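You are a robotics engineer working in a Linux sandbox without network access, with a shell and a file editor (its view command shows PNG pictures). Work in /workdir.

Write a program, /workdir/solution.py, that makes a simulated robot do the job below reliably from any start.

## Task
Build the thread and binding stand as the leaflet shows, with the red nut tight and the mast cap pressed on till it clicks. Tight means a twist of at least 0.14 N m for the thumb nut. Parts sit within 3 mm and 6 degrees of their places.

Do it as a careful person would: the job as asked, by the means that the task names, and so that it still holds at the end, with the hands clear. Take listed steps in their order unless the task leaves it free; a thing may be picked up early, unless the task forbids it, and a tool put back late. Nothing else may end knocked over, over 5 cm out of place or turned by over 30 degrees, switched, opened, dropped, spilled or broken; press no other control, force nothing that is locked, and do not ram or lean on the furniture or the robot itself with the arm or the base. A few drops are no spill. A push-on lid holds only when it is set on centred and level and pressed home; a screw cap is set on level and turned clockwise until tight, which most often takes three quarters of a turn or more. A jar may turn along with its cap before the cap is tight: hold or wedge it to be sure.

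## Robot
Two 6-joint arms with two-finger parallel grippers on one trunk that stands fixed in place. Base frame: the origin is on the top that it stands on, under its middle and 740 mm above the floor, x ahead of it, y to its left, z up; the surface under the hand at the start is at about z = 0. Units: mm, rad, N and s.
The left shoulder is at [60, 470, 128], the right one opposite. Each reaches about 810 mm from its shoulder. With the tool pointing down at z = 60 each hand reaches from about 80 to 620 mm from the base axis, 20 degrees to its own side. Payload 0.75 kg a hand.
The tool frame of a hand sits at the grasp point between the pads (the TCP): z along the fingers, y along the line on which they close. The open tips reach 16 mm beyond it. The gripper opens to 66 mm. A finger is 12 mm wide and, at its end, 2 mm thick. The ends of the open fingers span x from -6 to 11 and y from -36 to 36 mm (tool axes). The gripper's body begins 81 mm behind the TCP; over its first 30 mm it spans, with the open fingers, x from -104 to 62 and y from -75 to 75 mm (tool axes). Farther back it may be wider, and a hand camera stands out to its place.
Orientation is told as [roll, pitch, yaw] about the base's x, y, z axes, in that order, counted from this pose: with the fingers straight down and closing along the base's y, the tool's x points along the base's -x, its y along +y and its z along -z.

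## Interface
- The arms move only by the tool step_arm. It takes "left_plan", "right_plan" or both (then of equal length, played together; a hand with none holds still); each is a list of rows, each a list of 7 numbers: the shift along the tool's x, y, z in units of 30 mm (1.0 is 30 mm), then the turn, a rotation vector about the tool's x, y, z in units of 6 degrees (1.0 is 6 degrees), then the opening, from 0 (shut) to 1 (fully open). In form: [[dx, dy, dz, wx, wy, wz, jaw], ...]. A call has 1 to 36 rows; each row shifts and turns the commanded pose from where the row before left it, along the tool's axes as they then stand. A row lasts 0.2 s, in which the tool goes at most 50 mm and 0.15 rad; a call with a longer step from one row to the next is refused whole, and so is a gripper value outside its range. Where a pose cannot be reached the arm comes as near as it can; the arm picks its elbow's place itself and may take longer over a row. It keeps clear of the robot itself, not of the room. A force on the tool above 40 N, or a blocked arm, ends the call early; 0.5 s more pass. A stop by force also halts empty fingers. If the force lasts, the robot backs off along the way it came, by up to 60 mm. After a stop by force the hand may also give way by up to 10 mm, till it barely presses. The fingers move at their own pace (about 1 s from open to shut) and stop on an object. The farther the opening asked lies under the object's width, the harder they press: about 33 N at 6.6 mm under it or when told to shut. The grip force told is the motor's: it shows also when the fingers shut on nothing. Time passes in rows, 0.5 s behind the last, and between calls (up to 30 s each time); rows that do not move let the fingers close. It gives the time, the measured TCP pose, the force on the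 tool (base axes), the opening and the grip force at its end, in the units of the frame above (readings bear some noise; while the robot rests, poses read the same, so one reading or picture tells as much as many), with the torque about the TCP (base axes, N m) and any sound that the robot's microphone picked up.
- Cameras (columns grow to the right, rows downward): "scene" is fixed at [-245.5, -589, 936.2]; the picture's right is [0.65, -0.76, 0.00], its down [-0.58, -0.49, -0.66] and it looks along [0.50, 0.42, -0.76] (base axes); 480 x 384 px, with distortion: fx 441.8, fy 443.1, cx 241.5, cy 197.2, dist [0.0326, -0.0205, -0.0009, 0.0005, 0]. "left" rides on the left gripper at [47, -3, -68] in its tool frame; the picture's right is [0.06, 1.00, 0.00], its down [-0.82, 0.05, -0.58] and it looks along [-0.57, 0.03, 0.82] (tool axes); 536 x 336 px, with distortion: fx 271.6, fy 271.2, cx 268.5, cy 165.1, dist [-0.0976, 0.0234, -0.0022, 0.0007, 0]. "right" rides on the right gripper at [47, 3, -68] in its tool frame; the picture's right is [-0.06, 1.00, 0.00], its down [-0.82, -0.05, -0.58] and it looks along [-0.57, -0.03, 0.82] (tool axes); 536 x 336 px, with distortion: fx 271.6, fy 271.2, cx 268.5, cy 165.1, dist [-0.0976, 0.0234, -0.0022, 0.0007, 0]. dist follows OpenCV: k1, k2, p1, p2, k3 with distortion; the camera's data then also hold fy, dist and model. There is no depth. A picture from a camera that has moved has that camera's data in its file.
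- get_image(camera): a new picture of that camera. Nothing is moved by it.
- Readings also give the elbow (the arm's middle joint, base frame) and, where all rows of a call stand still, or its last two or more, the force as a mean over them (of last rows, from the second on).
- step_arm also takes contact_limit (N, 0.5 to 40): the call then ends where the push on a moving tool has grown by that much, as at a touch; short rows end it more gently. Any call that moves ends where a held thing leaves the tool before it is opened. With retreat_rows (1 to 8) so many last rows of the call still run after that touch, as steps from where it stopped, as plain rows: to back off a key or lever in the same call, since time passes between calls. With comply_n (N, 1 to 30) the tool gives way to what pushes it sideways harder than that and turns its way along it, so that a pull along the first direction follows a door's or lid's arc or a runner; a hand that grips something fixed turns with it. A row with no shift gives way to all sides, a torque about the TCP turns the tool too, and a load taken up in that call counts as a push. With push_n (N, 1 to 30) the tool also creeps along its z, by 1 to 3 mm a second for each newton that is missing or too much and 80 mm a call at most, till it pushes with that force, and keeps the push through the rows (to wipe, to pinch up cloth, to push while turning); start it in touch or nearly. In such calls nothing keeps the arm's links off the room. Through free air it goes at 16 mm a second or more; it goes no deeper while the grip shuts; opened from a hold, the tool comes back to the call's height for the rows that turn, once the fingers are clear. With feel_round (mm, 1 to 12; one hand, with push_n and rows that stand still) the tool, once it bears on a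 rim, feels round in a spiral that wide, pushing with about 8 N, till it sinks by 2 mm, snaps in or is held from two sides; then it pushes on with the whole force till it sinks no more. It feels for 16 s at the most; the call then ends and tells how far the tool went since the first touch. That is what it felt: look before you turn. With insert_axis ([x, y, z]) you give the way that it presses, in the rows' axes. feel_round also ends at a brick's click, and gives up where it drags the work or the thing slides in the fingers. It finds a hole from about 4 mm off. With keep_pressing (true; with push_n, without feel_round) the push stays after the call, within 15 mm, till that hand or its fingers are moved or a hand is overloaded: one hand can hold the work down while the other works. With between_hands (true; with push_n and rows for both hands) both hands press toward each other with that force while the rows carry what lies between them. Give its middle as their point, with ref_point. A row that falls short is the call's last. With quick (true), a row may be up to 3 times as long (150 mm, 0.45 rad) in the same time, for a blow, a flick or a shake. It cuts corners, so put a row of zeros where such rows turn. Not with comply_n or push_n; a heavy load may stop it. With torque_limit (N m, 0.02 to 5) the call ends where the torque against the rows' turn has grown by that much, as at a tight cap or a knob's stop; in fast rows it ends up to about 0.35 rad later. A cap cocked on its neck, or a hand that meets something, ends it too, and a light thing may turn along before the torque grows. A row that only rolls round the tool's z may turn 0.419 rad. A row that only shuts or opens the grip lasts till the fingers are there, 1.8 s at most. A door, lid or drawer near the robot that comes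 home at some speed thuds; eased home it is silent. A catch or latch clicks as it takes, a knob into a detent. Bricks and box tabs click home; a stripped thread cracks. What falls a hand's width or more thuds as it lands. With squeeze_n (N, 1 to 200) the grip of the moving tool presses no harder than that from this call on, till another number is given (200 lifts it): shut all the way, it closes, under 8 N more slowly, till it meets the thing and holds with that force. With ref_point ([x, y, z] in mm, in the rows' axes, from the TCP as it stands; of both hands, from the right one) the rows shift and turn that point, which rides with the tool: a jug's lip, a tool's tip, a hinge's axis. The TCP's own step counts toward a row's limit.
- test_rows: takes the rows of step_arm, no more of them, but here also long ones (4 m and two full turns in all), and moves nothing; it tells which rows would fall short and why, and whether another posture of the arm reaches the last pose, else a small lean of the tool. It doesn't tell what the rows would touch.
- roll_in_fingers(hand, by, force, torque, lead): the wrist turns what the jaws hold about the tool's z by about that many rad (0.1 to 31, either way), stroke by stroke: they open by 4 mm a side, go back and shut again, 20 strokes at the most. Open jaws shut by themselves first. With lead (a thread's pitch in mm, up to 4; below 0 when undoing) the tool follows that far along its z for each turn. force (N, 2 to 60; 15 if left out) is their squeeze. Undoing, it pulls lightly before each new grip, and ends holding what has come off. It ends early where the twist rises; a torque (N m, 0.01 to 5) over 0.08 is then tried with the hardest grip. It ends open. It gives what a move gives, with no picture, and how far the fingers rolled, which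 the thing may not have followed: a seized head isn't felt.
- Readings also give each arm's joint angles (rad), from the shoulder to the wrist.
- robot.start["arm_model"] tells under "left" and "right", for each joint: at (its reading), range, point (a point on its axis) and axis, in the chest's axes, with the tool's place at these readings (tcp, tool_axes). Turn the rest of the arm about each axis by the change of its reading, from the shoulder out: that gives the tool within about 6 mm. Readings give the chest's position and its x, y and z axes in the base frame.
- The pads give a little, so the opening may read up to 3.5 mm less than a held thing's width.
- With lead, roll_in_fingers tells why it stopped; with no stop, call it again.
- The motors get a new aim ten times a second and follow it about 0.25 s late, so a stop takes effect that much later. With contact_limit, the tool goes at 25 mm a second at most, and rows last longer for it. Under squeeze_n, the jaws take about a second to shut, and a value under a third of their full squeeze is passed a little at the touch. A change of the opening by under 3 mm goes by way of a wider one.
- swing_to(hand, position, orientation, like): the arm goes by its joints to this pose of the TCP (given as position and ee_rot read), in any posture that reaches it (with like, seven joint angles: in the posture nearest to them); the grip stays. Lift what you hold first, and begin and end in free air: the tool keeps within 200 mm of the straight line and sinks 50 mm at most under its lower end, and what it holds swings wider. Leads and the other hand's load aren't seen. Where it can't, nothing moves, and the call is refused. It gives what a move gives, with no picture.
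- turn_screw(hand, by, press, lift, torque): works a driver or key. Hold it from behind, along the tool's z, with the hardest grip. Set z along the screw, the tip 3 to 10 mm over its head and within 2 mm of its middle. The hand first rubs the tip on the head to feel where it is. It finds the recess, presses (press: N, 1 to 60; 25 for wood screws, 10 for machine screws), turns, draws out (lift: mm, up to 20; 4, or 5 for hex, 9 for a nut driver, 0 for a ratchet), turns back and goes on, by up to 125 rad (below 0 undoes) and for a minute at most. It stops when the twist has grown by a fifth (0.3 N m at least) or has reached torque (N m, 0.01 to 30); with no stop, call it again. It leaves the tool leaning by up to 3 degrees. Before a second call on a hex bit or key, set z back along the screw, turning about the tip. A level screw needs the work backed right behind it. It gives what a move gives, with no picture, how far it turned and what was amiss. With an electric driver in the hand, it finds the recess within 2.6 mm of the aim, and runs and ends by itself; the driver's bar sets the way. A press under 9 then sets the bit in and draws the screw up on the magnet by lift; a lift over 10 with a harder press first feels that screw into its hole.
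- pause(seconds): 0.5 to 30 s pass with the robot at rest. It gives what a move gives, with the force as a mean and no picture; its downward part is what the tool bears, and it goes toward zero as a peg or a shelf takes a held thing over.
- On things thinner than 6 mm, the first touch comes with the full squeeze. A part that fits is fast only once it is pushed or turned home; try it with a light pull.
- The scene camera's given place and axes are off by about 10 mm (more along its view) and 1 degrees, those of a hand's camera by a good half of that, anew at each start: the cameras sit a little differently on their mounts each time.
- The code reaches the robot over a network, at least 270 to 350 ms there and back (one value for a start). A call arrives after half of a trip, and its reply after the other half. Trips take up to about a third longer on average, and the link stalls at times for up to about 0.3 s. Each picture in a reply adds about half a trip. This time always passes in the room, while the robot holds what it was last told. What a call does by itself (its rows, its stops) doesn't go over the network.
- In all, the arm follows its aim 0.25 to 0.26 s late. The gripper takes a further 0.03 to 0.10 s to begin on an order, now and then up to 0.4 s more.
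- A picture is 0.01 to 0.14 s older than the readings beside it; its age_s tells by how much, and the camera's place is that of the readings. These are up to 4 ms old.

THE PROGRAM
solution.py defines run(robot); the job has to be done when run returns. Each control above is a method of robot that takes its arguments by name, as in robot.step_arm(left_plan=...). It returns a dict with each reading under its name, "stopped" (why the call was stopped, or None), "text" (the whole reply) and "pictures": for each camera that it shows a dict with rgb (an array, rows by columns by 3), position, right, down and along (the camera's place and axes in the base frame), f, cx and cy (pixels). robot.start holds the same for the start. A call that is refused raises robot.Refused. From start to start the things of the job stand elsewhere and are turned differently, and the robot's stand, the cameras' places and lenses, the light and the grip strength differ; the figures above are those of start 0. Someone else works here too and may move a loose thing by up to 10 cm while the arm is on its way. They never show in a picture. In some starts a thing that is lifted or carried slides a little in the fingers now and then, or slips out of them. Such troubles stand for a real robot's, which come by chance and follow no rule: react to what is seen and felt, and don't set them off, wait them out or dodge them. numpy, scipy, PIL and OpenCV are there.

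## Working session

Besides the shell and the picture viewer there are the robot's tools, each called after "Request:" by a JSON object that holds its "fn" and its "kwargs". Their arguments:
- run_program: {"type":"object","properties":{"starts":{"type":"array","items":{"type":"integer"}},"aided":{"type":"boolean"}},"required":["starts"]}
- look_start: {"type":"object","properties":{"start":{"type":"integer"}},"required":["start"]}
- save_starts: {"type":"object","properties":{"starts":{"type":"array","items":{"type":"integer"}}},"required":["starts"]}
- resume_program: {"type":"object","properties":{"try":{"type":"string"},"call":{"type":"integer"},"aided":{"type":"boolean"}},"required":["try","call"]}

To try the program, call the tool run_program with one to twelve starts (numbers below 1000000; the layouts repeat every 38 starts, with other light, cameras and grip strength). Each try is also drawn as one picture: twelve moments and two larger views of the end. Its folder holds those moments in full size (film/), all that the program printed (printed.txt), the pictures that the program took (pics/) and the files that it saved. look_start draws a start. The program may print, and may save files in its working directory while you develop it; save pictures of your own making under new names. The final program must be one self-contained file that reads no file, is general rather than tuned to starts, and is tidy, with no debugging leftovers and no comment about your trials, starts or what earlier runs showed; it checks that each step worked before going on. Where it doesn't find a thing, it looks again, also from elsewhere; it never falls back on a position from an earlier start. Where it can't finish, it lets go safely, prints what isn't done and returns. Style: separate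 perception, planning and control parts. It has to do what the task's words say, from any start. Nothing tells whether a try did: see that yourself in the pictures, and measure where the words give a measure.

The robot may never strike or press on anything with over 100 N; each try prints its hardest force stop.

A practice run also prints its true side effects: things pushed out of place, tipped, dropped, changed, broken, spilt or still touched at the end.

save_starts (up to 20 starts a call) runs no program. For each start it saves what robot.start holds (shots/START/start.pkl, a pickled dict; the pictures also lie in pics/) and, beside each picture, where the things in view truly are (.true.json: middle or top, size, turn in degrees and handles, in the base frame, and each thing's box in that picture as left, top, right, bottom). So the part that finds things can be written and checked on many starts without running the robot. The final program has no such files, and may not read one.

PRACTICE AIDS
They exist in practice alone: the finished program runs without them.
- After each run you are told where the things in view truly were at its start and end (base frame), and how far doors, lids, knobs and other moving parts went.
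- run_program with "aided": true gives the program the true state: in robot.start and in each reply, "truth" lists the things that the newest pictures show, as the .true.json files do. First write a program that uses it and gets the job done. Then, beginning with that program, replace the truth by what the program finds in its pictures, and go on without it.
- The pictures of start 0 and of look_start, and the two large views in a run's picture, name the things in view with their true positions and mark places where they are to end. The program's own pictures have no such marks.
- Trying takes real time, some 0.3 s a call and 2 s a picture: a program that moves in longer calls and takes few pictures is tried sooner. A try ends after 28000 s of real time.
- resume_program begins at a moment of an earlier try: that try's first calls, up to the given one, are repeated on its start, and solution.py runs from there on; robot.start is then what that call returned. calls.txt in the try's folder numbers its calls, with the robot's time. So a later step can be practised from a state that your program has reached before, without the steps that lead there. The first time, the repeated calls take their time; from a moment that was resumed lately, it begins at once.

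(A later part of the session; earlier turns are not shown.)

```bash
cd /workdir; cat src/10_basics.py src/35_world.py; cat dev/wrap.py exp/tools.py exp/e8.py
```

```text
import math
from collections import namedtuple
from contextlib import suppress
from copy import copy
from functools import lru_cache, reduce
from itertools import permutations

import cv2
import numpy as np
from scipy.sparse.csgraph import dijkstra
from scipy.spatial.distance import cdist
from scipy.spatial.transform import Rotation

# ======================================================================================
# Geometry and kinematics (mm and rad; poses are 4 x 4 matrices in the base frame)
# ======================================================================================

UP = np.array([0.0, 0.0, 1.0])
TOOL_DOWN = np.diag([-1.0, 1.0, -1.0])


def turn(vector):
    return cv2.Rodrigues(np.asarray(vector, float))[0]


def turn_vector(rotation):
    return Rotation.from_matrix(rotation).as_rotvec()


def about(axis, angle):
    """Rotation matrices about a coordinate axis (0, 1 or 2) for any array of angles."""
    angle = np.asarray(angle, float)
    i, j = (axis + 1) % 3, (axis + 2) % 3
    out = np.zeros(angle.shape + (3, 3))
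    out[..., axis, axis] = 1
    out[..., i, i] = out[..., j, j] = np.cos(angle)
    out[..., j, i] = np.sin(angle)
    out[..., i, j] = -out[..., j, i]
    return out


def pose(position=(0, 0, 0), rotation=np.eye(3)):
    position = np.asarray(position, float)
    out = np.zeros(np.broadcast_shapes(position.shape[:-1], rotation.shape[:-2]) + (4, 4))
    out[..., :3, :3], out[..., :3, 3], out[..., 3, 3] = rotation, position, 1
    return out


def inverse(frame):
    return np.linalg.inv(frame)


def shifted(frame, shift):
    out = frame.copy()
    out[..., :3, 3] += shift
    return out


def to_world(frame, points):
    return np.asarray(points, float) @ frame[:3, :3].T + frame[:3, 3]


def to_local(frame, points):
    return (points - frame[:3, 3]) @ frame[:3, :3]


def skew(v):
    return np.array([[0, -v[2], v[1]], [v[2], 0, -v[0]], [-v[1], v[0], 0]])


def norm(vectors):
    return np.linalg.norm(vectors, axis=-1)


def wrap(angle, period=2 * np.pi):
    return (angle + period / 2) % period - period / 2


def yaw_of(frame):
    return math.atan2(frame[1, 0] - frame[0, 1], frame[0, 0] + frame[1, 1])


def tilt_of(frame):
    return math.acos(np.clip(frame[2, 2], -1, 1))


def tool_rotation(heading, lean=0.0):
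    """Fingers down and closing across the heading; a positive lean points them forward."""
    return about(2, heading) @ about(1, -np.asarray(lean)) @ TOOL_DOWN


def blend(start, end, steps):
    """Poses along the straight line from start (left out) to end."""
    share = np.arange(1, steps + 1)[:, None] / steps
    vector = turn_vector(start[:3, :3].T @ end[:3, :3])
    return pose(start[:3, 3] + share * (end[:3, 3] - start[:3, 3]),
                start[:3, :3] @ Rotation.from_rotvec(share * vector).as_matrix())


def gap_between(start, end):
    """Distance and angle between two poses."""
    return norm(end[:3, 3] - start[:3, 3]), norm(turn_vector(start[:3, :3].T @ end[:3, :3]))


UPPER_ARM = np.array([59.55, 0.0, 300.0])
FOREARM = 300.0
HAND = 199.75
JOINT_LOW = np.array([-3.0, -1.75, 0.33, -2.9, 0.22, -2.95])
JOINT_HIGH = np.array([3.0, 1.17, 3.0, 2.9, 2.12, 2.95])
JOINT_AXES = (2, 1, 1, 2, 1, 2)


def link_frames(shoulder, joints):
    """Poses of the six links and of the TCP, for one posture or many."""
    joints = np.asarray(joints, float)
    offsets = (shoulder, (0, 0, 0), UPPER_ARM, (0, 0, FOREARM), (0, 0, 0), (0, 0, 0))
    frames = [np.eye(4)]
    for i, axis in enumerate(JOINT_AXES):
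        frames.append(frames[-1] @ pose(offsets[i], about(axis, joints[..., i])))
    frames.append(frames[-1] @ pose((0, 0, HAND)))
    return np.stack(frames[1:], axis=-3)


def forward(shoulder, joints):
    return link_frames(shoulder, joints)[..., 6, :, :]


def solve_joints(shoulder, tool):
    """Elbow-up joint angles for one tool pose or many; NaN where the arm is too short."""
    wrist = tool[..., :3, 3] - HAND * tool[..., :3, 2] - shoulder
    waist = np.arctan2(wrist[..., 1], wrist[..., 0])
    upper, crank = norm(UPPER_ARM), math.atan2(UPPER_ARM[0], UPPER_ARM[2])
    cosine = (norm(wrist) ** 2 - upper ** 2 - FOREARM ** 2) / (2 * upper * FOREARM)
    bend = np.arccos(np.where(np.abs(cosine) <= 1, cosine, np.nan))
    lift = (np.arctan2(norm(wrist[..., :2]), wrist[..., 2]) - crank
            - np.arctan2(FOREARM * np.sin(bend), upper + FOREARM * np.cos(bend)))
    rest = np.swapaxes(about(2, waist) @ about(1, lift + bend + crank), -1, -2) @ tool[..., :3, :3]
    return np.stack([waist, lift, bend + crank, np.arctan2(rest[..., 1, 2], rest[..., 0, 2]),
                     np.arccos(np.clip(rest[..., 2, 2], -1, 1)),
                     np.arctan2(rest[..., 2, 1], -rest[..., 2, 0])], axis=-1)


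def joint_room(joints):
    """How far postures stay inside the joint ranges; below zero outside or out of reach."""
    return np.nan_to_num(np.minimum(joints - JOINT_LOW, JOINT_HIGH - joints), nan=-1).min(axis=-1)


def joint_twists(frames):
    """Twist (shift of the origin, turn) of everything behind each joint, per rad: 6 x 6."""
    axes = np.array([frames[i, :3, axis] for i, axis in enumerate(JOINT_AXES)])
    return np.hstack([np.cross(frames[:6, :3, 3], axes), axes]).T


LINK_WEIGHTS = ((1, 7.85, (42, 0, 214)), (2, 3.14, (0, 0, 105)), (3, 4.02, (0, 0, -50)),
                (4, 1.18, (0, 0, 45)), (5, 6.38, (-12, 0, 85)))


def joint_loads(frames, push=0.0):
    """Torque on each joint, in N m, from the arm's weight and from the hand pushing down with so many N."""
    twists = joint_twists(frames)
    torques = np.zeros(6)
    for link, weight, centre in (*LINK_WEIGHTS, (6, -push, (0, 0, 20))):
        rise = twists[2] + np.cross(twists[3:].T, to_world(frames[link], centre))[:, 2]
        torques[:link + 1] -= 1e-3 * weight * rise[:link + 1]
    return torques


# ======================================================================================
# Perception 2: one Kalman filter for the arms' reading errors and the poses of all things
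# ======================================================================================

SHOULDERS = {"left": np.array([60.0, 470.0, 128.0]), "right": np.array([60.0, -470.0, 128.0])}
OTHER = {"left": "right", "right": "left"}


def tool_reading(reply, side):
    return pose(reply[side + "_position"], Rotation.from_euler("xyz", reply[side + "_ee_rot"]).as_matrix() @ TOOL_DOWN)


def twist_at(point):
    """Carries a twist from the base's origin to a point."""
    return np.block([[np.eye(3), -skew(point)], [np.zeros((3, 3)), np.eye(3)]])


class Filter:
    def __init__(self):
        self.mean, self.spread = np.zeros(0), np.zeros((0, 0))

    def add(self, deviations):
        part = slice(len(self.mean), len(self.mean) + len(deviations))
        self.mean = np.pad(self.mean, (0, len(deviations)))
        self.spread = np.pad(self.spread, (0, len(deviations)))
        self.forget(part, deviations)
        return part

    def forget(self, part, deviations):
        self.spread[part, :] = self.spread[:, part] = 0
        self.loosen(part, deviations)

    def loosen(self, part, deviations):
        self.spread[part, part] += np.diag(np.square(deviations))

    def fade(self, part, kept, deviations):
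        """Lets states drift back toward zero with the given standing deviations."""
        self.mean[part] *= kept
        self.spread[part, :] *= kept[:, None]
        self.spread[:, part] *= kept
        self.loosen(part, deviations * np.sqrt(1 - kept ** 2))

    def measure(self, rates, weight, pull):
        """Takes in a measurement in information form; rates tell how the states change it."""
        cross = self.spread @ rates.T
        gain = cross @ np.linalg.inv(np.eye(len(weight)) + weight @ rates @ cross)
        self.mean = self.mean + gain @ pull
        self.spread = self.spread - gain @ weight @ cross.T
        self.spread = (self.spread + self.spread.T) / 2


class Body:
    """Something with a pose that hangs, with six error states, on a parent (None: the table)."""

    def __init__(self, states, parent, local, deviations):
        self.states, self.part = states, states.add(deviations)
        self.parent, self.anchor = parent, local

    def hang(self, parent, local, deviations):
        self.parent, self.anchor = parent, local
        self.states.mean[self.part] = 0
        self.states.forget(self.part, deviations)

    def pass_to(self, parent, deviations):
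        """Changes the parent where the body stands, and keeps what is known about it."""
        where, rates = self.pose, self.rates()
        self.parent, self.anchor = parent, (where if parent is None else inverse(parent.pose) @ where)
        self.states.mean[self.part] = 0
        change = np.eye(len(self.states.mean))
        change[self.part] = np.linalg.solve(self.rates()[:, self.part], rates - (parent.rates() if parent else 0))
        self.states.spread = change @ self.states.spread @ change.T
        self.states.loosen(self.part, deviations)

    def shake(self, frame, deviations):
        """Allows that the body has moved by so much along and about the axes of a frame."""
        twists = twist_at(-frame[:3, 3]) @ np.kron(np.eye(2), frame[:3, :3]) * deviations
        errors = np.linalg.solve(self.rates()[:, self.part], twists)
        self.states.spread[self.part, self.part] += errors @ errors.T

    def move_to(self, frame):
        """Puts the body at a pose and leaves the doubt about it as it is."""
        self.anchor = inverse(self.parent.pose) @ frame if self.parent else frame
        self.states.mean[self.part] = 0

    @property
    def local(self):
        error = self.states.mean[self.part]
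        return self.anchor @ pose(error[:3], turn(error[3:]))

    @property
    def pose(self):
        return self.parent.pose @ self.local if self.parent else self.local

    @property
    def position(self):
        return self.pose[:3, 3]

    def rates(self):
        """Twist of the body per unit of each state."""
        rates = self.parent.rates() if self.parent else np.zeros((6, len(self.states.mean)))
        where = self.pose
        axes = where[:3, :3] @ turn(-self.states.mean[self.part][3:])
        rates[:, self.part] = twist_at(-where[:3, 3]) @ np.kron(np.eye(2), axes)
        return rates


class ArmModel:
    """Where an arm truly is: its readings plus joint offsets, flex under weight, play and a shifted foot."""

    OFFSETS = np.array([0.012, 0.008, 0.007, 0.04, 0.03, 0.045])
    FLEX = np.array([1e-4, 0.0015, 0.002, 0.005, 0.004, 0.004])
    PLAY = np.array([0.0012, 0.0012, 0.0018, 0.004, 0.004, 0.004])

    def __init__(self, states, side, reply):
        self.states, self.side = states, side
        self.offsets, self.flex, self.play = (states.add(d) for d in (self.OFFSETS, self.FLEX, self.PLAY))
        self.foot = states.add([6, 4, 3])
        states.mean[self.flex][4] = -0.005
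        self.reading = solve_joints(SHOULDERS[side], tool_reading(reply, side))
        self.load = self.torques(self.reading)
        self.cache = (None, None)
        self.mount = inverse(tool_reading(reply, side)) @ Picture(side, reply["pictures"][side]).told
        self.camera = Body(states, self, self.mount, [4, 4.5, 7.5, 0.008, 0.008, 0.007])
        self.opening, self.angles = reply[side + "_opening"], reply[side + "_joint angles"]

    def torques(self, joints, push=0.0):
        return joint_loads(link_frames(SHOULDERS[self.side], joints), push)

    def read(self, tool):
        joints = solve_joints(SHOULDERS[self.side], tool)
        if np.isfinite(joints).all():
            moved = np.abs(joints - self.reading)
            self.states.fade(self.play, np.exp(-moved / 0.3 - moved.max() / 1.5), self.PLAY)
            self.reading, self.load = joints, self.torques(joints)

    def errors(self, load):
        mean = self.states.mean
        return mean[self.offsets] + mean[self.play] + mean[self.flex] * load

    @property
    def joints(self):
        return self.reading + self.errors(self.load)

    @property
    def shoulder(self):
        return SHOULDERS[self.side] + self.states.mean[self.foot]

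    @property
    def frames(self):
        shoulder, joints = self.shoulder, self.joints
        key = (*shoulder, *joints)
        if key != self.cache[0]:
            self.cache = (key, link_frames(shoulder, joints))
        return self.cache[1]

    @property
    def pose(self):
        return self.frames[6]

    def rates(self):
        rates, twists = np.zeros((6, len(self.states.mean))), joint_twists(self.frames)
        rates[:, self.offsets] = rates[:, self.play] = twists
        rates[:, self.flex] = twists * self.load
        rates[:3, self.foot] = np.eye(3)
        return rates

    def balls(self, postures=None):
        frames = self.frames if postures is None else link_frames(self.shoulder, np.nan_to_num(postures))
        centres, radii = arm_balls(frames, np.vstack([HAND_BALLS, finger_balls(self.opening)]))
        return Balls(centres.reshape(-1, 3), np.tile(radii, len(centres)))


# ---- development wrapper: logs calls, saves checkpoints, resumes ----
import pickle, sys, time, types, traceback
np.set_printoptions(precision=2, suppress=True, linewidth=200)
class _Un(pickle.Unpickler):
    def find_class(s, m, n): return globals()[n] if m == 'sol' else super().find_class(m, n)
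    def persistent_load(s, k): return _REC[0] if k == 'robot' else SHAPES[k]
class _Pk(pickle.Pickler):
    def persistent_id(s, o):
        if isinstance(o, Rec): return 'robot'
        if isinstance(o, Shape): return next((k for k, v in SHAPES.items() if v is o), None)
_REC = [None]
class Rec:
    def __init__(s, robot, n=0):
        s.r, s.n, s.start, s.Refused = robot, n, robot.start, robot.Refused; _REC[0] = s
        s.f = open('calls.pkl', 'wb'); s.t = open('trace.txt', 'w'); s.put('start', {}, robot.start)
    def put(s, name, kw, r):
        pickle.dump((s.n, name, kw, r), s.f); s.f.flush()
    def __getattr__(s, name):
        def call(**kw):
            s.n += 1
            try: r = getattr(s.r, name)(**kw)
            except s.Refused as e: s.put(name, kw, {'refused': str(e)}); note('REFUSED', name, e); raise
            s.put(name, kw, r); return r
        return call
def note(*a):
    r = _REC[0]; print(r.n, *[round(float(x), 3) if isinstance(x, (float, np.floating)) else x for x in a], file=r.t, flush=True)
def checkpoint(job, name):
    m = sys.modules.setdefault('sol', types.ModuleType('sol'))
    for k, v in list(globals().items()):
        if isinstance(v, type) and v.__module__ in (globals().get('__name__'), 'builtins', 'sol') and k[0] != '_' and v.__qualname__ == k:
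            v.__module__ = 'sol'; setattr(m, k, v)
    _Pk(open('ck_%s.pkl' % name, 'wb')).dump((_REC[0].n, job)); note('CHECKPOINT', name, 'cpu', time.process_time())
def restore(run, name):
    n, job = _Un(open('/workdir/runs/%s/ck_%s.pkl' % (run, name), 'rb')).load()
    if _REC[0]: _REC[0].n = n
    return job
_follow=Hand.follow
def follow(self,postures,free=True,onward=False):
    q0=self.model.joints; b=self.bias.copy(); _follow(self,postures,free,onward); e=self.model.joints-postures[-1]
    d=self.pose[:3,3]-forward(self.model.shoulder,postures[-1])[:3,3]
    pickle.dump((self.side,q0,np.array(postures),self.sense.copy(),b,self.model.load,e,free and (self.held.kind if self.held else 'none')),open('moves.pkl','ab'))
    note('   move',self.side,len(postures),'err',d,'F',self.reply[self.side+'_ft_force'],self.model.opening)
Hand.follow=follow
def look(self,*subjects):
    p=self.picture(); seen=self.world.absorb(p,subjects); n=_REC[0].n
    cv2.imwrite('o_%03d.jpg'%n,show(p,2)); held=[(t.kind,t.local[:3,3],t.local[:2,2]*57) for t in self.world.things if t.place=='hand']
    note('   look',self.side,len(seen),'failed',[k for f,ok,k in p.fits if not ok and k[:3]!='new'],[k for f,ok,k in p.fits if ok and k[:3]=='new'],*(held[0] if held else ()))
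    return seen
Hand.look=look
_ti=Hand.take_in
def take_in(self,r):
    odd=[l for l in r['text'].split('\n') if l.split(':')[0] not in r and l.strip()]
    if odd or r['stopped']: note('  TEXT',r['stopped'],'|'.join(odd)[:500])
    return _ti(self,r)
Hand.take_in=take_in
def overlay(pic,fits,k=2):
    im=cv2.resize(np.clip(pic.image,0,255).astype(np.uint8)[...,::-1],None,fx=k,fy=k,interpolation=cv2.INTER_CUBIC)
    for f,ok,label in fits:
        if not len(f.local): continue
        U=pic.project(to_world(f.frame,f.local))
        for u in U[::2]: cv2.circle(im,tuple(((u+.5)*k*16-8).astype(int)),12,(255,0,255) if ok else (0,0,255),-1,cv2.LINE_AA,4)
        cv2.putText(im,label,tuple((U.mean(0)*k+[8,-8]).astype(int)),0,.5,(255,0,0),1)
    return im
def show(pic,k=1): return overlay(pic,[(f,ok,'%s %.2f %.0f'%(n,f.support,f.surprise)) for f,ok,n in pic.fits if ok or n[:3]!='new'],k)
def which(robot):
    k=np.r_[robot.start['left_position'],robot.start['right_position']]
    return min(range(38),key=lambda s:(lambda d:norm(np.r_[d['left_position'],d['right_position']]-k))(pickle.load(open(f'/workdir/shots/{s}/start.pkl','rb'))))
def run(robot):
    robot=Rec(robot)
    try:
        if RESUME: job=restore(*RESUME)
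        else:
            job=Job(robot); job.start=which(robot); survey(job.world,list(job.hands.values())); checkpoint(job,'0'); note('start',job.start,job.world.walls,[(k,[round(t.evidence,1) for t in job.world.all(k)]) for k in SHAPES if job.world.all(k)])
        for i in UNTIL[job.start]:
            if i<job.done: continue
            note('=====',i,STEPS[i].kind); job.carry_out(STEPS[i]); job.done=i+1; checkpoint(job,str(job.done))
    except Exception as e: note('CRASH',traceback.format_exc()); print('crash',repr(e)[:100])
```

```bash
cd /workdir; cat src/30_camera.py; cat dev/f2.py dev/fl.py
```

```text
# ======================================================================================
# Perception 1: pictures, and fitting a shape's edges to them
# ======================================================================================

def grown(mask, pixels):
    return cv2.dilate(mask, cv2.getStructuringElement(cv2.MORPH_ELLIPSE, (2 * pixels + 1,) * 2))


class Picture:
    """A picture with its lens. `pose` is the camera's best known pose, `told` the robot's own figure."""

    def __init__(self, camera, data, opening=0.0, other_arm=None):
        self.camera, self.opening, self.other_arm, self.fits = camera, opening, other_arm, []
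        self.focal = np.array([data["f"], data.get("fy", data["f"])])
        self.middle = np.array([data["cx"], data["cy"]])
        self.lens = np.array(data.get("dist", np.zeros(5)), float)
        axes = Rotation.from_matrix(np.array([data["right"], data["down"], data["along"]], float).T)
        self.told = self.pose = self.tool = pose(data["position"], axes.as_matrix())
        image = cv2.GaussianBlur(np.asarray(data["rgb"], np.float32), (0, 0), 0.6)
        self.size = np.array(image.shape[1::-1])
        bright = image.reshape(-1, 3)[::7]
        bright = bright[bright.min(axis=1) >= np.percentile(bright.min(axis=1), 70)]
        self.image = image * (200 / np.maximum(np.median(bright, axis=0), 60))
        self.blocked = np.zeros(image.shape[:2], np.uint8)

    @property
    @lru_cache(maxsize=1)
    def shades(self):
        red, green, blue = np.log(self.image + 8).transpose(2, 0, 1)
        return np.stack([red - green, blue - green, np.log((self.image.mean(axis=2) + 8) / 208)], axis=-1)

    @property
    @lru_cache(maxsize=1)
    def structure(self):
        smooth = cv2.GaussianBlur(self.image, (0, 0), 0.9)
        across, down = (cv2.Sobel(smooth, -1, i, 1 - i) / 8 for i in (1, 0))
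        return np.stack([(a * b).mean(axis=2) for a, b in ((across, across), (across, down), (down, down))], axis=-1)

    @property
    def eye(self):
        return self.pose[:3, 3]

    def pixels(self, local):
        depth = np.maximum(local[..., 2], 5)
        x, y = np.clip(local[..., 0] / depth, -1.6, 1.6), np.clip(local[..., 1] / depth, -1.2, 1.2)
        k1, k2, p1, p2, k3 = self.lens
        r2 = x * x + y * y
        gain = 1 + r2 * (k1 + r2 * (k2 + r2 * k3))
        return self.middle + self.focal * np.stack([x * gain + 2 * p1 * x * y + p2 * (r2 + 2 * x * x),
                                                    y * gain + p1 * (r2 + 2 * y * y) + 2 * p2 * x * y], axis=-1)

    def project(self, points):
        return self.pixels(to_local(self.pose, points))

    def slopes(self, points):
        """Pixels, and their change per mm along the base axes: (n, 2) and (n, 2, 3)."""
        pixels = self.project(points)
        return pixels, np.stack([(self.project(points + 0.01 * axis) - pixels) * 100 for axis in np.eye(3)], axis=-1)

    def rays(self, pixels):
        matrix = np.array([[self.focal[0], 0, self.middle[0]], [0, self.focal[1], self.middle[1]], [0, 0, 1]])
        flat = cv2.undistortPoints(np.array(pixels, float).reshape(-1, 1, 2), matrix, self.lens)[:, 0]
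        return np.c_[flat, np.ones(len(flat))] @ self.pose[:3, :3].T

    def at_height(self, pixels, z):
        """Where the pixels' rays meet a level plane; NaN for rays that do not."""
        rays = self.rays(pixels)
        reach = (z - self.eye[2]) / np.where(np.abs(rays[:, 2]) < 1e-6, np.nan, rays[:, 2])
        return self.eye + rays * np.where(reach > 0, reach, np.nan)[:, None]

    def mask_where(self, test):
        """A coarse mask of the pixels whose rays pass a test."""
        pixels = np.stack(np.meshgrid(*(np.arange(1.5, size, 4) for size in self.size)), axis=-1)
        return cv2.resize(np.uint8(test(self.rays(pixels))).reshape(pixels.shape[:2]), self.size, interpolation=cv2.INTER_NEAREST)

    def screened(self, solids):
        """The pixels taken up by large solids, which may reach behind the camera."""
        return grown(self.mask_where(lambda rays: np.any(
            [shape.hides(to_local(frame, self.eye + 1500 * rays), to_local(frame, self.eye), -3) for shape, frame in solids], axis=0)), 3)

    def shows(self, points, masked=True, border=4):
        local = to_local(self.pose, points)
        pixels = self.pixels(local)
        inside = ((pixels >= border) & (pixels <= self.size - 1 - border)).all(axis=-1) & (local[..., 2] > 25)
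        spots = np.rint(pixels * inside[..., None]).astype(int)
        return inside & (self.blocked[spots[..., 1], spots[..., 0]] * masked == 0)

    def spans_gap(self, points, directions):
        """Which edge points run across the gap between the fingers, where these cannot hide them."""
        local = to_local(self.tool, points)
        return ((np.abs(local[:, 1]) < self.opening / 2 + 1) & (local[:, 2] < PAD[2])
                & (np.abs(directions @ self.tool[:3, 1]) > 0.4))

    def silhouette(self, hulls, frame):
        mask = np.zeros_like(self.blocked)
        for hull in hulls:
            local = to_local(self.pose, to_world(frame, hull))
            if local[:, 2].max() > 10:
                corners = np.rint(self.pixels(local) * 8).astype(np.int32)
                cv2.fillConvexPoly(mask, cv2.convexHull(corners), 1, shift=3)
        return mask

    def block_fingers(self, tool, margin):
        self.tool = tool
        hulls = [hull for corners in FINGER_HULLS for hull in finger_places(corners, self.opening)]
        shares = np.linspace(0, 1, 8)[:, None, None, None]
        hulls = [(hull[:, None] * shares + hull * (1 - shares)).reshape(-1, 3) for hull in hulls]
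        self.blocked |= grown(self.silhouette(hulls, tool), margin)

    def arm_silhouette(self):
        mask = np.zeros_like(self.blocked)
        local = to_local(self.pose, self.other_arm.centres)
        for centre, pixel, radius in zip(local, self.pixels(local), self.other_arm.radii):
            if centre[2] > radius:
                cv2.circle(mask, np.rint(pixel).astype(int).tolist(), int(1.25 * (radius + 2) * self.focal[0] / centre[2]), 1, -1)
        return mask

    def edge_quality(self, pixels, normals, masked):
        """How well the picture has an edge across each normal; clutter counts as nothing."""
        spots = np.clip(np.rint(pixels).astype(int), 0, self.size - 1)
        xx, xy, yy = np.moveaxis(self.structure[spots[..., 1], spots[..., 0]], -1, 0)
        across = normals[..., 0] ** 2 * xx + 2 * normals[..., 0] * normals[..., 1] * xy + normals[..., 1] ** 2 * yy
        excess = np.sqrt(np.maximum(across, 0)) - 1.5 * np.sqrt(np.maximum(xx + yy - across, 0))
        return np.tanh(excess / 5) * (self.blocked[spots[..., 1], spots[..., 0]] * masked == 0)

    def nearest_edges(self, pixels, normals, reach):
        """Offset along each normal to the best edge within reach, and its contrast per pixel."""
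        steps = np.arange(-reach - 1, reach + 1.01, 0.5)
        profile = 0
        for side in (-0.8, 0, 0.8):
            spots = (pixels + side * normals[:, ::-1] * (1, -1))[:, None] + steps[:, None] * normals[:, None]
            profile = profile + cv2.remap(self.image, spots.astype(np.float32), None, cv2.INTER_CUBIC,
                                          borderMode=cv2.BORDER_REPLICATE) / 3
        slope, steps = norm(profile[:, 2:] - profile[:, :-2]) / math.sqrt(3), steps[1:-1]
        peaks = (slope[:, 1:-1] >= slope[:, :-2]) & (slope[:, 1:-1] > slope[:, 2:])
        merit = peaks * np.sqrt(slope[:, 1:-1]) * np.exp(-0.5 * (steps[1:-1] / (0.6 * reach)) ** 2)
        rows, best = np.arange(len(pixels)), merit.argmax(axis=1) + 1
        before, peak, after = (slope[rows, best + i] for i in (-1, 0, 1))
        offsets = steps[best] + 0.25 * (before - after) / np.minimum(before - 2 * peak + after, -1e-6)
        found = merit.max(axis=1) > 0
        return np.where(found, offsets, 0), np.where(found, peak, 0)


class Fit:
    """Fits a shape to a picture's edges. `spread` is the covariance of its pose relative to the camera
    (shift of its origin, then turn, in base axes); `blockers` are (shape, pose) that may hide it."""

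    def __init__(self, picture, shape, frame, spread, blockers=()):
        self.picture, self.shape, self.start, self.spread = picture, shape, frame, spread
        self.blockers = [(solid, where) for solid, where in blockers if self.may_hide(solid, where)]
        self.blockers.append((picture.other_arm, np.eye(4)))
        self.change = np.zeros(6)
        self.support, self.match, self.surprise = 0.0, 0.0, 0.0
        self.trace()

    @property
    def frame(self):
        return pose(self.start[:3, 3] + self.change[:3], turn(self.change[3:]) @ self.start[:3, :3])

    def may_hide(self, solid, where):
        sights = [to_world(frame, shape.centre) - self.picture.eye
                  for shape, frame in ((self.shape, self.start), (solid, where))]
        near, far = norm(sights[0]), norm(sights[1])
        apart = math.acos(np.clip(sights[0] @ sights[1] / near / far, -1, 1))
        return apart < 1.5 * (self.shape.radius / near + solid.radius / far) + 0.05

    def trace(self):
        """Works out which edge points should show."""
        picture, frame = self.picture, self.frame
        eye = to_local(frame, picture.eye)
        local, directions = self.shape.outline(eye, min(2.5 / picture.focal[0], 0.2 * self.shape.radius / norm(eye)))
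        points = to_world(frame, local)
        between = picture.spans_gap(points, directions @ frame[:3, :3].T)
        keep = picture.shows(points, ~between)
        for solid, where in self.blockers:
            keep[keep] = ~solid.hides(to_local(where, points[keep]), to_local(where, picture.eye), margin=-0.5)
        self.share = keep.sum() / max(len(keep), 1)
        self.local, self.directions, self.between = local[keep], directions[keep], between[keep]

    def linearise(self):
        """Pixels and normals of the edge points, and each pixel's change with the pose: (n, 2, 6)."""
        frame = self.frame
        points = to_world(frame, self.local)
        pixels, slopes = self.picture.slopes(points)
        tangents = np.einsum("nij,nj->ni", slopes, self.directions @ frame[:3, :3].T)
        normals = tangents[:, ::-1] * (-1, 1) / (norm(tangents)[:, None] + 1e-9)
        return pixels, normals, np.concatenate([slopes, np.cross((points - frame[:3, 3])[:, None], slopes)], axis=-1)

    def seek(self):
        """Moves the outline in its three least certain ways to where it meets the edges best."""
        stride = max(1, len(self.local) // 120)
        pixels, normals, rates, masked = (values[::stride] for values in (*self.linearise(), ~self.between))
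        variances, axes = np.linalg.eigh(self.spread)
        root = axes * np.sqrt(np.maximum(variances, 0))
        rows = np.einsum("ni,nij->nj", normals, rates)
        ways = root @ np.linalg.svd(rows @ root, full_matrices=False)[2][:3].T
        swings = np.percentile(np.abs(rows @ ways), 95, axis=0) + 1e-6
        reach = np.minimum(3.5 * swings, 50)
        if reach.max() < 2.5:
            return
        step = 1.3
        while np.prod(2 * (reach // step) + 1) > 12000:
            step *= 1.15
        grid = np.stack(np.meshgrid(*(np.arange(-count, count + 1) * step / swing
                                      for count, swing in zip(reach // step, swings))), axis=-1).reshape(-1, 3)
        grid = grid[norm(grid) < 3.7]
        moved = pixels + (grid @ (rates @ ways).reshape(-1, 3).T).reshape(len(grid), -1, 2)
        merit = self.picture.edge_quality(moved, normals, masked).mean(axis=1) - 0.012 * norm(grid) ** 2
        self.change = self.change + ways @ grid[merit.argmax()]
        self.trace()

    def refine(self, reaches=(3, 2, 1.5)):
        """Gauss-Newton on the nearest edges. Leaves the measurement as `weight` and `pull`."""
        for reach in reaches:
            if len(self.local) < 10:
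                return False
            pixels, normals, _ = self.linearise()
            offsets, contrast = self.picture.nearest_edges(pixels, normals, reach)
            targets = pixels + offsets[:, None] * normals
            trust = np.clip((contrast - 1.5) / 10, 0, 1) * 3 / reach ** 2
            for _ in range(3):
                pixels, _, rates = self.linearise()
                misses = ((targets - pixels) * normals).sum(axis=1)
                rows = np.einsum("ni,nij->nj", normals, rates)
                weights = trust / (1 + (misses / (0.35 * reach)) ** 2)
                self.weight = rows.T @ (rows * weights[:, None])
                self.pull = rows.T @ (weights * (misses + rows @ self.change))
                self.change = self.spread @ np.linalg.solve(np.eye(6) + self.weight @ self.spread, self.pull)
            if reach > 2:
                self.trace()
        self.support = float(np.mean((np.abs(misses) < 0.9) & (contrast > 2.5)))
        self.match = float(np.mean(np.exp(-(misses / 0.8) ** 2) * np.tanh(contrast / 5)))
        self.surprise = float(self.change @ np.linalg.solve(self.spread + 1e-9 * np.eye(6), self.change))
        return True
exec(open('/workdir/dev/fl.py').read())
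ims=[]; RUNS=os.environ.get('RUNS','023_*')
for run,ck in list(cases(sys.argv[1].split(','),RUNS))[int(sys.argv[2]):int(sys.argv[3])]:
    job=restore(run,ck); w=job.world; kind=job.kind; t0=time.time(); at=job.at[:3,3] if job.at.ndim>1 else job.at
    pics=[p for i,p in enumerate(job.pics) if all(norm(p.eye-q.eye)>20 for q in job.pics[:i])]
    near=[t for t in w.all(kind,'table') if t.part.start>max([0]+[u.part.start for u in w.things if u.kind=='stud']) and norm(t.position[:2]-at[:2])<240]
    w.things=[t for t in w.things if t not in near]
    S=(PoleSearch if kind in POLES else ColourSearch)(w,pics,kind,at); S.options=[]; match,best=S.best()
    if best is not None and not match: best=best@pose(-S.shape.centre)
    print(run[4:],ck,kind,len(pics),len(near),'-> %.2f'%match,best is not None and (to_world(best,S.shape.centre).round(),round(tilt_of(best)*57)),np.array([g[0] for g in S.guesses])[:3],np.sort([o[0] for o in S.options])[::-1][:3],round(time.time()-t0,1),flush=True)
    for p in pics[:2]:
        fits=[(Fit(p,SHAPES[kind],best,np.eye(6)),match>0,'')] if best is not None else []
        im=overlay(p,fits,1); 
        c=np.clip(p.project(to_world(best,SHAPES[kind].centre) if best is not None else at*(1,1,0)),(130,100),(406,236)).astype(int)
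        if len(sys.argv)>4:
            cv2.putText(im,run[4:]+ck,(2,12),0,.5,(0,0,255)); ims.append(im)
            if kind in POLES:
                m=im.copy(); m[~S.marks[p]]//=2
                for r in S.lines(p): a,b=p.project(100*r+p.eye); cv2.line(m,tuple(a.astype(int)),tuple(b.astype(int)),(0,0,255))
                ims.append(m)
            else: ims.append(cv2.cvtColor(np.uint8(127+127*S.marks[p]),cv2.COLOR_GRAY2BGR))
        else:
            im=im[c[1]-100:c[1]+100,c[0]-130:c[0]+130].copy(); cv2.putText(im,'%s%s %.2f'%(run[9:],ck,match),(2,12),0,.5,(0,0,255)); ims.append(im)
sheet(ims,4 if len(sys.argv)>4 else 6,'/workdir/v/'+os.environ.get('OUT','a')+'.png')
import os
exec(open('/workdir/dev/lib.py').read()); exec(open('/workdir/dev/wrap.py').read()); note=lambda *a:None
def cases(kinds=None,runs='023_*'):
    for d in sorted(glob.glob('/workdir/runs/'+runs)):
        for l in open(d+'/trace.txt'):
            w=l.split()
            if len(w)>2 and w[1]=='CHECKPOINT' and w[2][0]=='f' and (kinds is None or STEPS[int(w[2][1:])].kind in kinds): yield d.split('/')[-1],w[2]
def sheet(ims,cols,path='/workdir/v/a.png'):
    ims=list(ims)+[ims[0]*0]*(-len(ims)%cols); cv2.imwrite(path,np.vstack([np.hstack(ims[i:i+cols]) for i in range(0,len(ims),cols)]))
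```

```bash
cd /workdir; sed -n 95,285p src/20_shapes.py
```

```text
                         self.boxes[:, None, 3:] - margin - points]) / way
        return (((depth < 0) & (first < last)).any(axis=0)
                | (np.maximum(ends.min(axis=0).max(axis=2), span[0])
                   < np.minimum(ends.max(axis=0).min(axis=2), span[1])).any(axis=0))

    def distance(self, points):
        """How far each point lies outside the solids."""
        x, y, z0, r0, z1, r1 = self.rounds.T[:, :, None]
        level = np.clip(points[:, 2], z0, z1)
        outside = np.hypot(points[:, 0] - x, points[:, 1] - y) - r0 - (r1 - r0) * (level - z0) / (z1 - z0)
        beyond = points - np.clip(points, self.boxes[:, None, :3], self.boxes[:, None, 3:])
        return np.vstack([np.hypot(np.maximum(outside, 0), points[:, 2] - level), norm(beyond)]).min(axis=0)

    def outline(self, eye, pitch):
        """Edge points seen from the eye, about pitch rad apart, and their directions."""
        samples = [np.zeros((0, 3))]
        for i, (edge, (style, first, last, _)) in enumerate(zip(self.edges, self.styles)):
            sight = eye - (edge[:3] + edge[4:7]) / 2
            distance = math.sqrt(sight @ sight)
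            if style == RIM:
                count = int(np.clip(edge[3] * (last - first) / distance / pitch, 4, 120))
                angles = first + (np.arange(count) + 0.5) / count * (last - first)
                samples.append(np.c_[np.full(count, i), np.zeros(count), angles])
                continue
            along = edge[4:7] - edge[:3]
            length = math.sqrt(max(along @ along - (along @ sight / distance) ** 2, 0))
            count = int(min(length / distance / pitch, 80))
            angles = [0.0]
            if style == FLANK:
                sight = eye - edge[:3]
                cosine = (edge[3] + (edge[7] - edge[3]) / along[2] * sight[2]) / (norm(sight[:2]) + 1e-9)
                angles = [math.atan2(sight[1], sight[0]) + side * math.acos(cosine)
                          for side in (-1, 1) if abs(cosine) < 0.95]
            for angle in angles if count > 1 else ():
                samples.append(np.c_[np.full(count - 1, i), np.arange(1, count) / count, np.full(count - 1, angle)])
        index, share, angle = np.vstack(samples).T
        edges, styles = self.edges[index.astype(int)], self.styles[index.astype(int)]

        def point(share, angle):
            middle = edges[:, :4] + share[:, None] * (edges[:, 4:] - edges[:, :4])
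            return middle[:, :3] + middle[:, 3:] * np.c_[np.cos(angle), np.sin(angle), 0 * angle]

        points, on_rim = point(share, angle), styles[:, 0] == RIM
        directions = point(share + 1e-3 * ~on_rim, angle + 1e-3 * on_rim) - points
        shown = ~self.hides(points, eye) & ~((styles[:, 3] > 0) & self.hides(points, eye, span=(-1.0, 0.0)))
        return points[shown], directions[shown] / norm(directions[shown])[:, None]


OUTER_PIN_Y, MAST_Y, INNER_PIN_Y, STUD_Y = 144.7, 82.7, 20.7, -122.4
BASE_TOP, PIN_SOCKET_TOP, MAST_SOCKET_TOP, BOSS_TOP, SHAFT_TOP, STUD_TOP = 15.0, 32.8, 43.0, 24.0, 85.0, 97.0
MAST_SHOULDER, MAST_LENGTH, PIN_LENGTH, RACK_FLOOR = 226.0, 246.0, 100.0, 6.0
RACK_PIN_YS = (-48.0, -96.0)
LEAFLET_LEAN = 0.545
FITTINGS = (("socket", OUTER_PIN_Y), ("socket", INNER_PIN_Y), ("mast socket", MAST_Y), ("stud", STUD_Y))


def deck_shape():
    """The base without its fittings."""
    shape, half_x, half_y = Shape(), 37.4, 177.2
    for z0, z1, radius in ((3.9, 14, 20.2), (14, BASE_TOP, 19.4)):
        shape.boxes += [[-half_x - radius, -half_y, z0, half_x + radius, half_y, z1],
                        [-half_x, -half_y - radius, z0, half_x, half_y + radius, z1]]
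        shape.rounds += [[i * half_x, j * half_y, z0, radius, z1, radius] for i in (-1, 1) for j in (-1, 1)]
    for z, radius in ((3.9, 20.2), (14, 20.2), (BASE_TOP, 19.4)):
        for k, (i, j) in enumerate(((1, 1), (-1, 1), (-1, -1), (1, -1))):
            shape.rim(z, radius, i * half_x, j * half_y, arc=(k * np.pi / 2, (k + 1) * np.pi / 2), faint=True)
        for i in (-1, 1):
            shape.line((i * (half_x + radius), -half_y, z), (i * (half_x + radius), half_y, z), faint=True)
            shape.line((-half_x, i * (half_y + radius), z), (half_x, i * (half_y + radius), z), faint=True)
    return shape


def stud_shape():
    shape = Shape()
    for z0, z1, radius in ((BASE_TOP, BOSS_TOP, 14.8), (BOSS_TOP, SHAFT_TOP, 5), (SHAFT_TOP, STUD_TOP, 4)):
        shape.lathe((z0 - BASE_TOP, radius), (z1 - BASE_TOP, radius), plain=[0], sharp=[1])
    return shape


def guide_shape():
    shape = Shape().box(0, 12, 9.8, 9.8).frame(12, 4.4, 4.4)
    shape.boxes.append([-4.7, -62.1, 0, 4.7, 62.1, 12])
    for side in (-1, 1):
        shape.lathe((0, 8.5), (12, 8.5), y=side * 62.1, sharp=[0]).rim(12, 4.2, y=side * 62.1)
        for x in (-4.7, 4.7):
            for z in (0, 12):
                shape.line((x, side * 9.8, z), (x, side * 55, z), faint=True)
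    return shape


def cone_shape():
    shape = Shape().lathe((10, 34), (102, 24.6), (108, 16), sharp=[0], plain=[2])
    return shape.lathe((108, 12), (120, 12), sharp=[0, 1]).rim(120, 9)


def post_shape():
    """The robot's own pole, which leans backward."""
    shape = Shape().lathe((0, 52), (70, 52), (130, 30))
    for x, z0, z1 in ((-10, 70, 150), (-45, 150, 250), (-80, 250, 350), (-115, 350, 600)):
        shape.lathe((z0, 35), (z1, 35), x=x)
    return shape


SHAPES = {kind: shape.done() for kind, shape in {
    "deck": deck_shape(),
    "socket": Shape().lathe((0, 11.8), (17.5, 11.8), plain=[0], sharp=[1]).rim(17.5, 4.1),
    "mast socket": Shape().box(0, 28, 10.9, 10.9).frame(28, 6.4, 6.4),
    "stud": stud_shape(),
    "rack": Shape().box(0, 31.4, 28.2, 45.9, y=-69.8).box(RACK_FLOOR, 38.4, 14.7, 14.7),
    "leaflet": Shape().box(0, 297, 1.5, 210, x=1.5),
    "arm foot": Shape().lathe((0, 108), (75, 98)).lathe((75, 62), (130, 62)).box(0, 60, 60, 45, x=-140),
    "post": post_shape(),
    "pin": Shape().lathe((0, 3.2), (0.8, 4), (PIN_LENGTH - 0.8, 4), (PIN_LENGTH, 3.2)),
    "plate": Shape().puck(2.9, 46, 0.3).lathe((2.9, 10.9), (15, 10.9), sharp=[0, 1]).rim(15, 4.25),
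    "foam": Shape().puck(9, 28.9, 0.6).rim(9, 11.7),
    "holder": Shape().lathe((0, 15.3), (35, 13.1), (41, 11), sharp=[0, 2]).rim(41, 4.3),
    "blue cone": cone_shape(),
    "yellow cone": cone_shape(),
    "felt": Shape().puck(8, 20, 0.9).rim(8, 5.3),
    "disc": Shape().puck(3.9, 65, 0.3).lathe((3.9, 17.9), (15, 17.9), plain=[0], sharp=[1]).rim(15, 5.2),
    "roll": Shape().puck(22, 48, 1.3).rim(22, 22.6).rim(22, 19.5),
    "collar": Shape().puck(12, 12, 0.9).rim(12, 5.3),
    "nut": Shape().lathe((0, 10), (3.8, 10), plain=[1]).lathe((3.8, 15.7), (14.8, 15.7), (16, 14.5)).rim(16, 3.9),
    "mast": Shape().box(0, MAST_SHOULDER, 6, 6).box(MAST_SHOULDER, MAST_LENGTH, 4, 4, foot=False),
    "guide": guide_shape(),
    "cap": Shape().lathe((0, 8.8), (11.6, 8.8), (14.7, 7.4), sharp=[0]),
}.items()}
SHAPES["base"] = reduce(lambda shape, fitting: shape.join(SHAPES[fitting[0]], 0, fitting[1], BASE_TOP),
                        FITTINGS, deck_shape()).done()

# A finger, from the middle of the closed jaws (tool axes): the edges that the hand's camera
# sees, and the corners of its blade and root.
FINGER_EDGES = np.array([[(8.5, 1.15, 15.15), (16.1, 18.35, -23.3)], [(9.0, 0, 14.4), (-1.1, -0.1, 14.3)],
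                         [(-0.7, -0.25, 16.0), (-18.3, 4.7, -32.5)]])
FINGER_HULLS = ([(9, 0, 15.5), (8.5, 1.3, 15.5), (-1, -0.2, 15.5), (20.5, 28, -45), (20, 5, -45),
                 (-30, 7.5, -62), (-30, 36, -62)],
                [(x, y, z) for x, z in ((19, -40), (26, -47), (26, -60), (-25, -62)) for y in (6.5, 42)])
FULL_OPENING = 66.0
PAD = np.array([4.0, 0.0, 15.5])        # middle of the fingertips' ends, in the tool frame


def finger_places(points, opening):
    """The points of both fingers at an opening."""
    return [(np.asarray(points, float) + (0, opening / 2, 0)) * (1, side, 1) for side in (-1, 1)]


def jaws_shape(opening):
    shape = Shape()
    for start, end in np.vstack(finger_places(FINGER_EDGES, opening)):
        shape.line(start + 0.1 * (end - start), end - 0.1 * (end - start))
    return shape.done()


# Slices of a finger (z, x from, x to, y from, y to, balls) and balls (x, y, z, radius), in tool axes
FINGER_SLICES = ((13.5, -1.5, 9.5, 0, 3, 3), (8, -3.5, 10.5, 0.7, 5, 3), (1, -6, 12, 1.4, 8, 3),
                 (-9, -10, 13.5, 2.4, 12.5, 3), (-21, -14, 16, 3.6, 17.5, 3), (-36, -20, 19, 5, 24, 3),
                 (-54, -28, 26, 6, 38, 2), (-72, -28, 26, 6, 42, 2))
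HAND_BALLS = np.array([(x, y, -98, 18) for x in (-14, 14) for y in (-36, -12, 12, 36)]
                      + [(0, 0, -130, 36), (0, 0, -165, 34), (0, 0, -200, 38), (48, 0, -80, 20),
                         (-48, 0, -112, 22), (-82, -7, -105, 23), (-82, 7, -105, 23)], float)
ARM_BALLS = ([(1, 0, 0, z, 44) for z in range(60, 301, 60)] + [(2, 0, 0, z, 42) for z in range(0, 300, 50)])


def finger_balls(opening):
    balls = np.array([(x, (y0 + y1 + opening) / 2, z, (y1 - y0) / 2) for z, x0, x1, y0, y1, count in FINGER_SLICES
                      for x in np.linspace(x0 + (y1 - y0) / 2, x1 - (y1 - y0) / 2, count)])
    return np.vstack([balls, balls * (1, -1, 1, 1)])


def arm_balls(frames, tool_balls):
    """Centres (postures, balls, 3) and radii of the balls that stand for an arm."""
    links = np.array([ball[0] for ball in ARM_BALLS] + [6] * len(tool_balls))
    balls = np.vstack([np.array(ARM_BALLS, float)[:, 1:], tool_balls])
    frames = frames.reshape(-1, 7, 4, 4)[:, links]
    return np.einsum("knij,nj->kni", frames[..., :3, :3], balls[:, :3]) + frames[..., :3, 3], balls[:, 3]


class Balls:
    """An arm as something that hides things."""

    def __init__(self, centres, radii):
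        self.centres, self.radii = centres, radii
        self.centre = centres.mean(axis=0)
        self.radius = (norm(centres - self.centre) + radii).max()

    def hides(self, points, eye, margin=0.0):
        way, offsets = points - eye, self.centres - eye
        lengths = (way * way).sum(axis=1)[:, None]
        along = way @ offsets.T
        share = np.clip(along / lengths, 0, 1)
        return ((offsets ** 2).sum(axis=1) - 2 * share * along + share ** 2 * lengths < (self.radii - 3 * margin) ** 2).any(axis=1)
```

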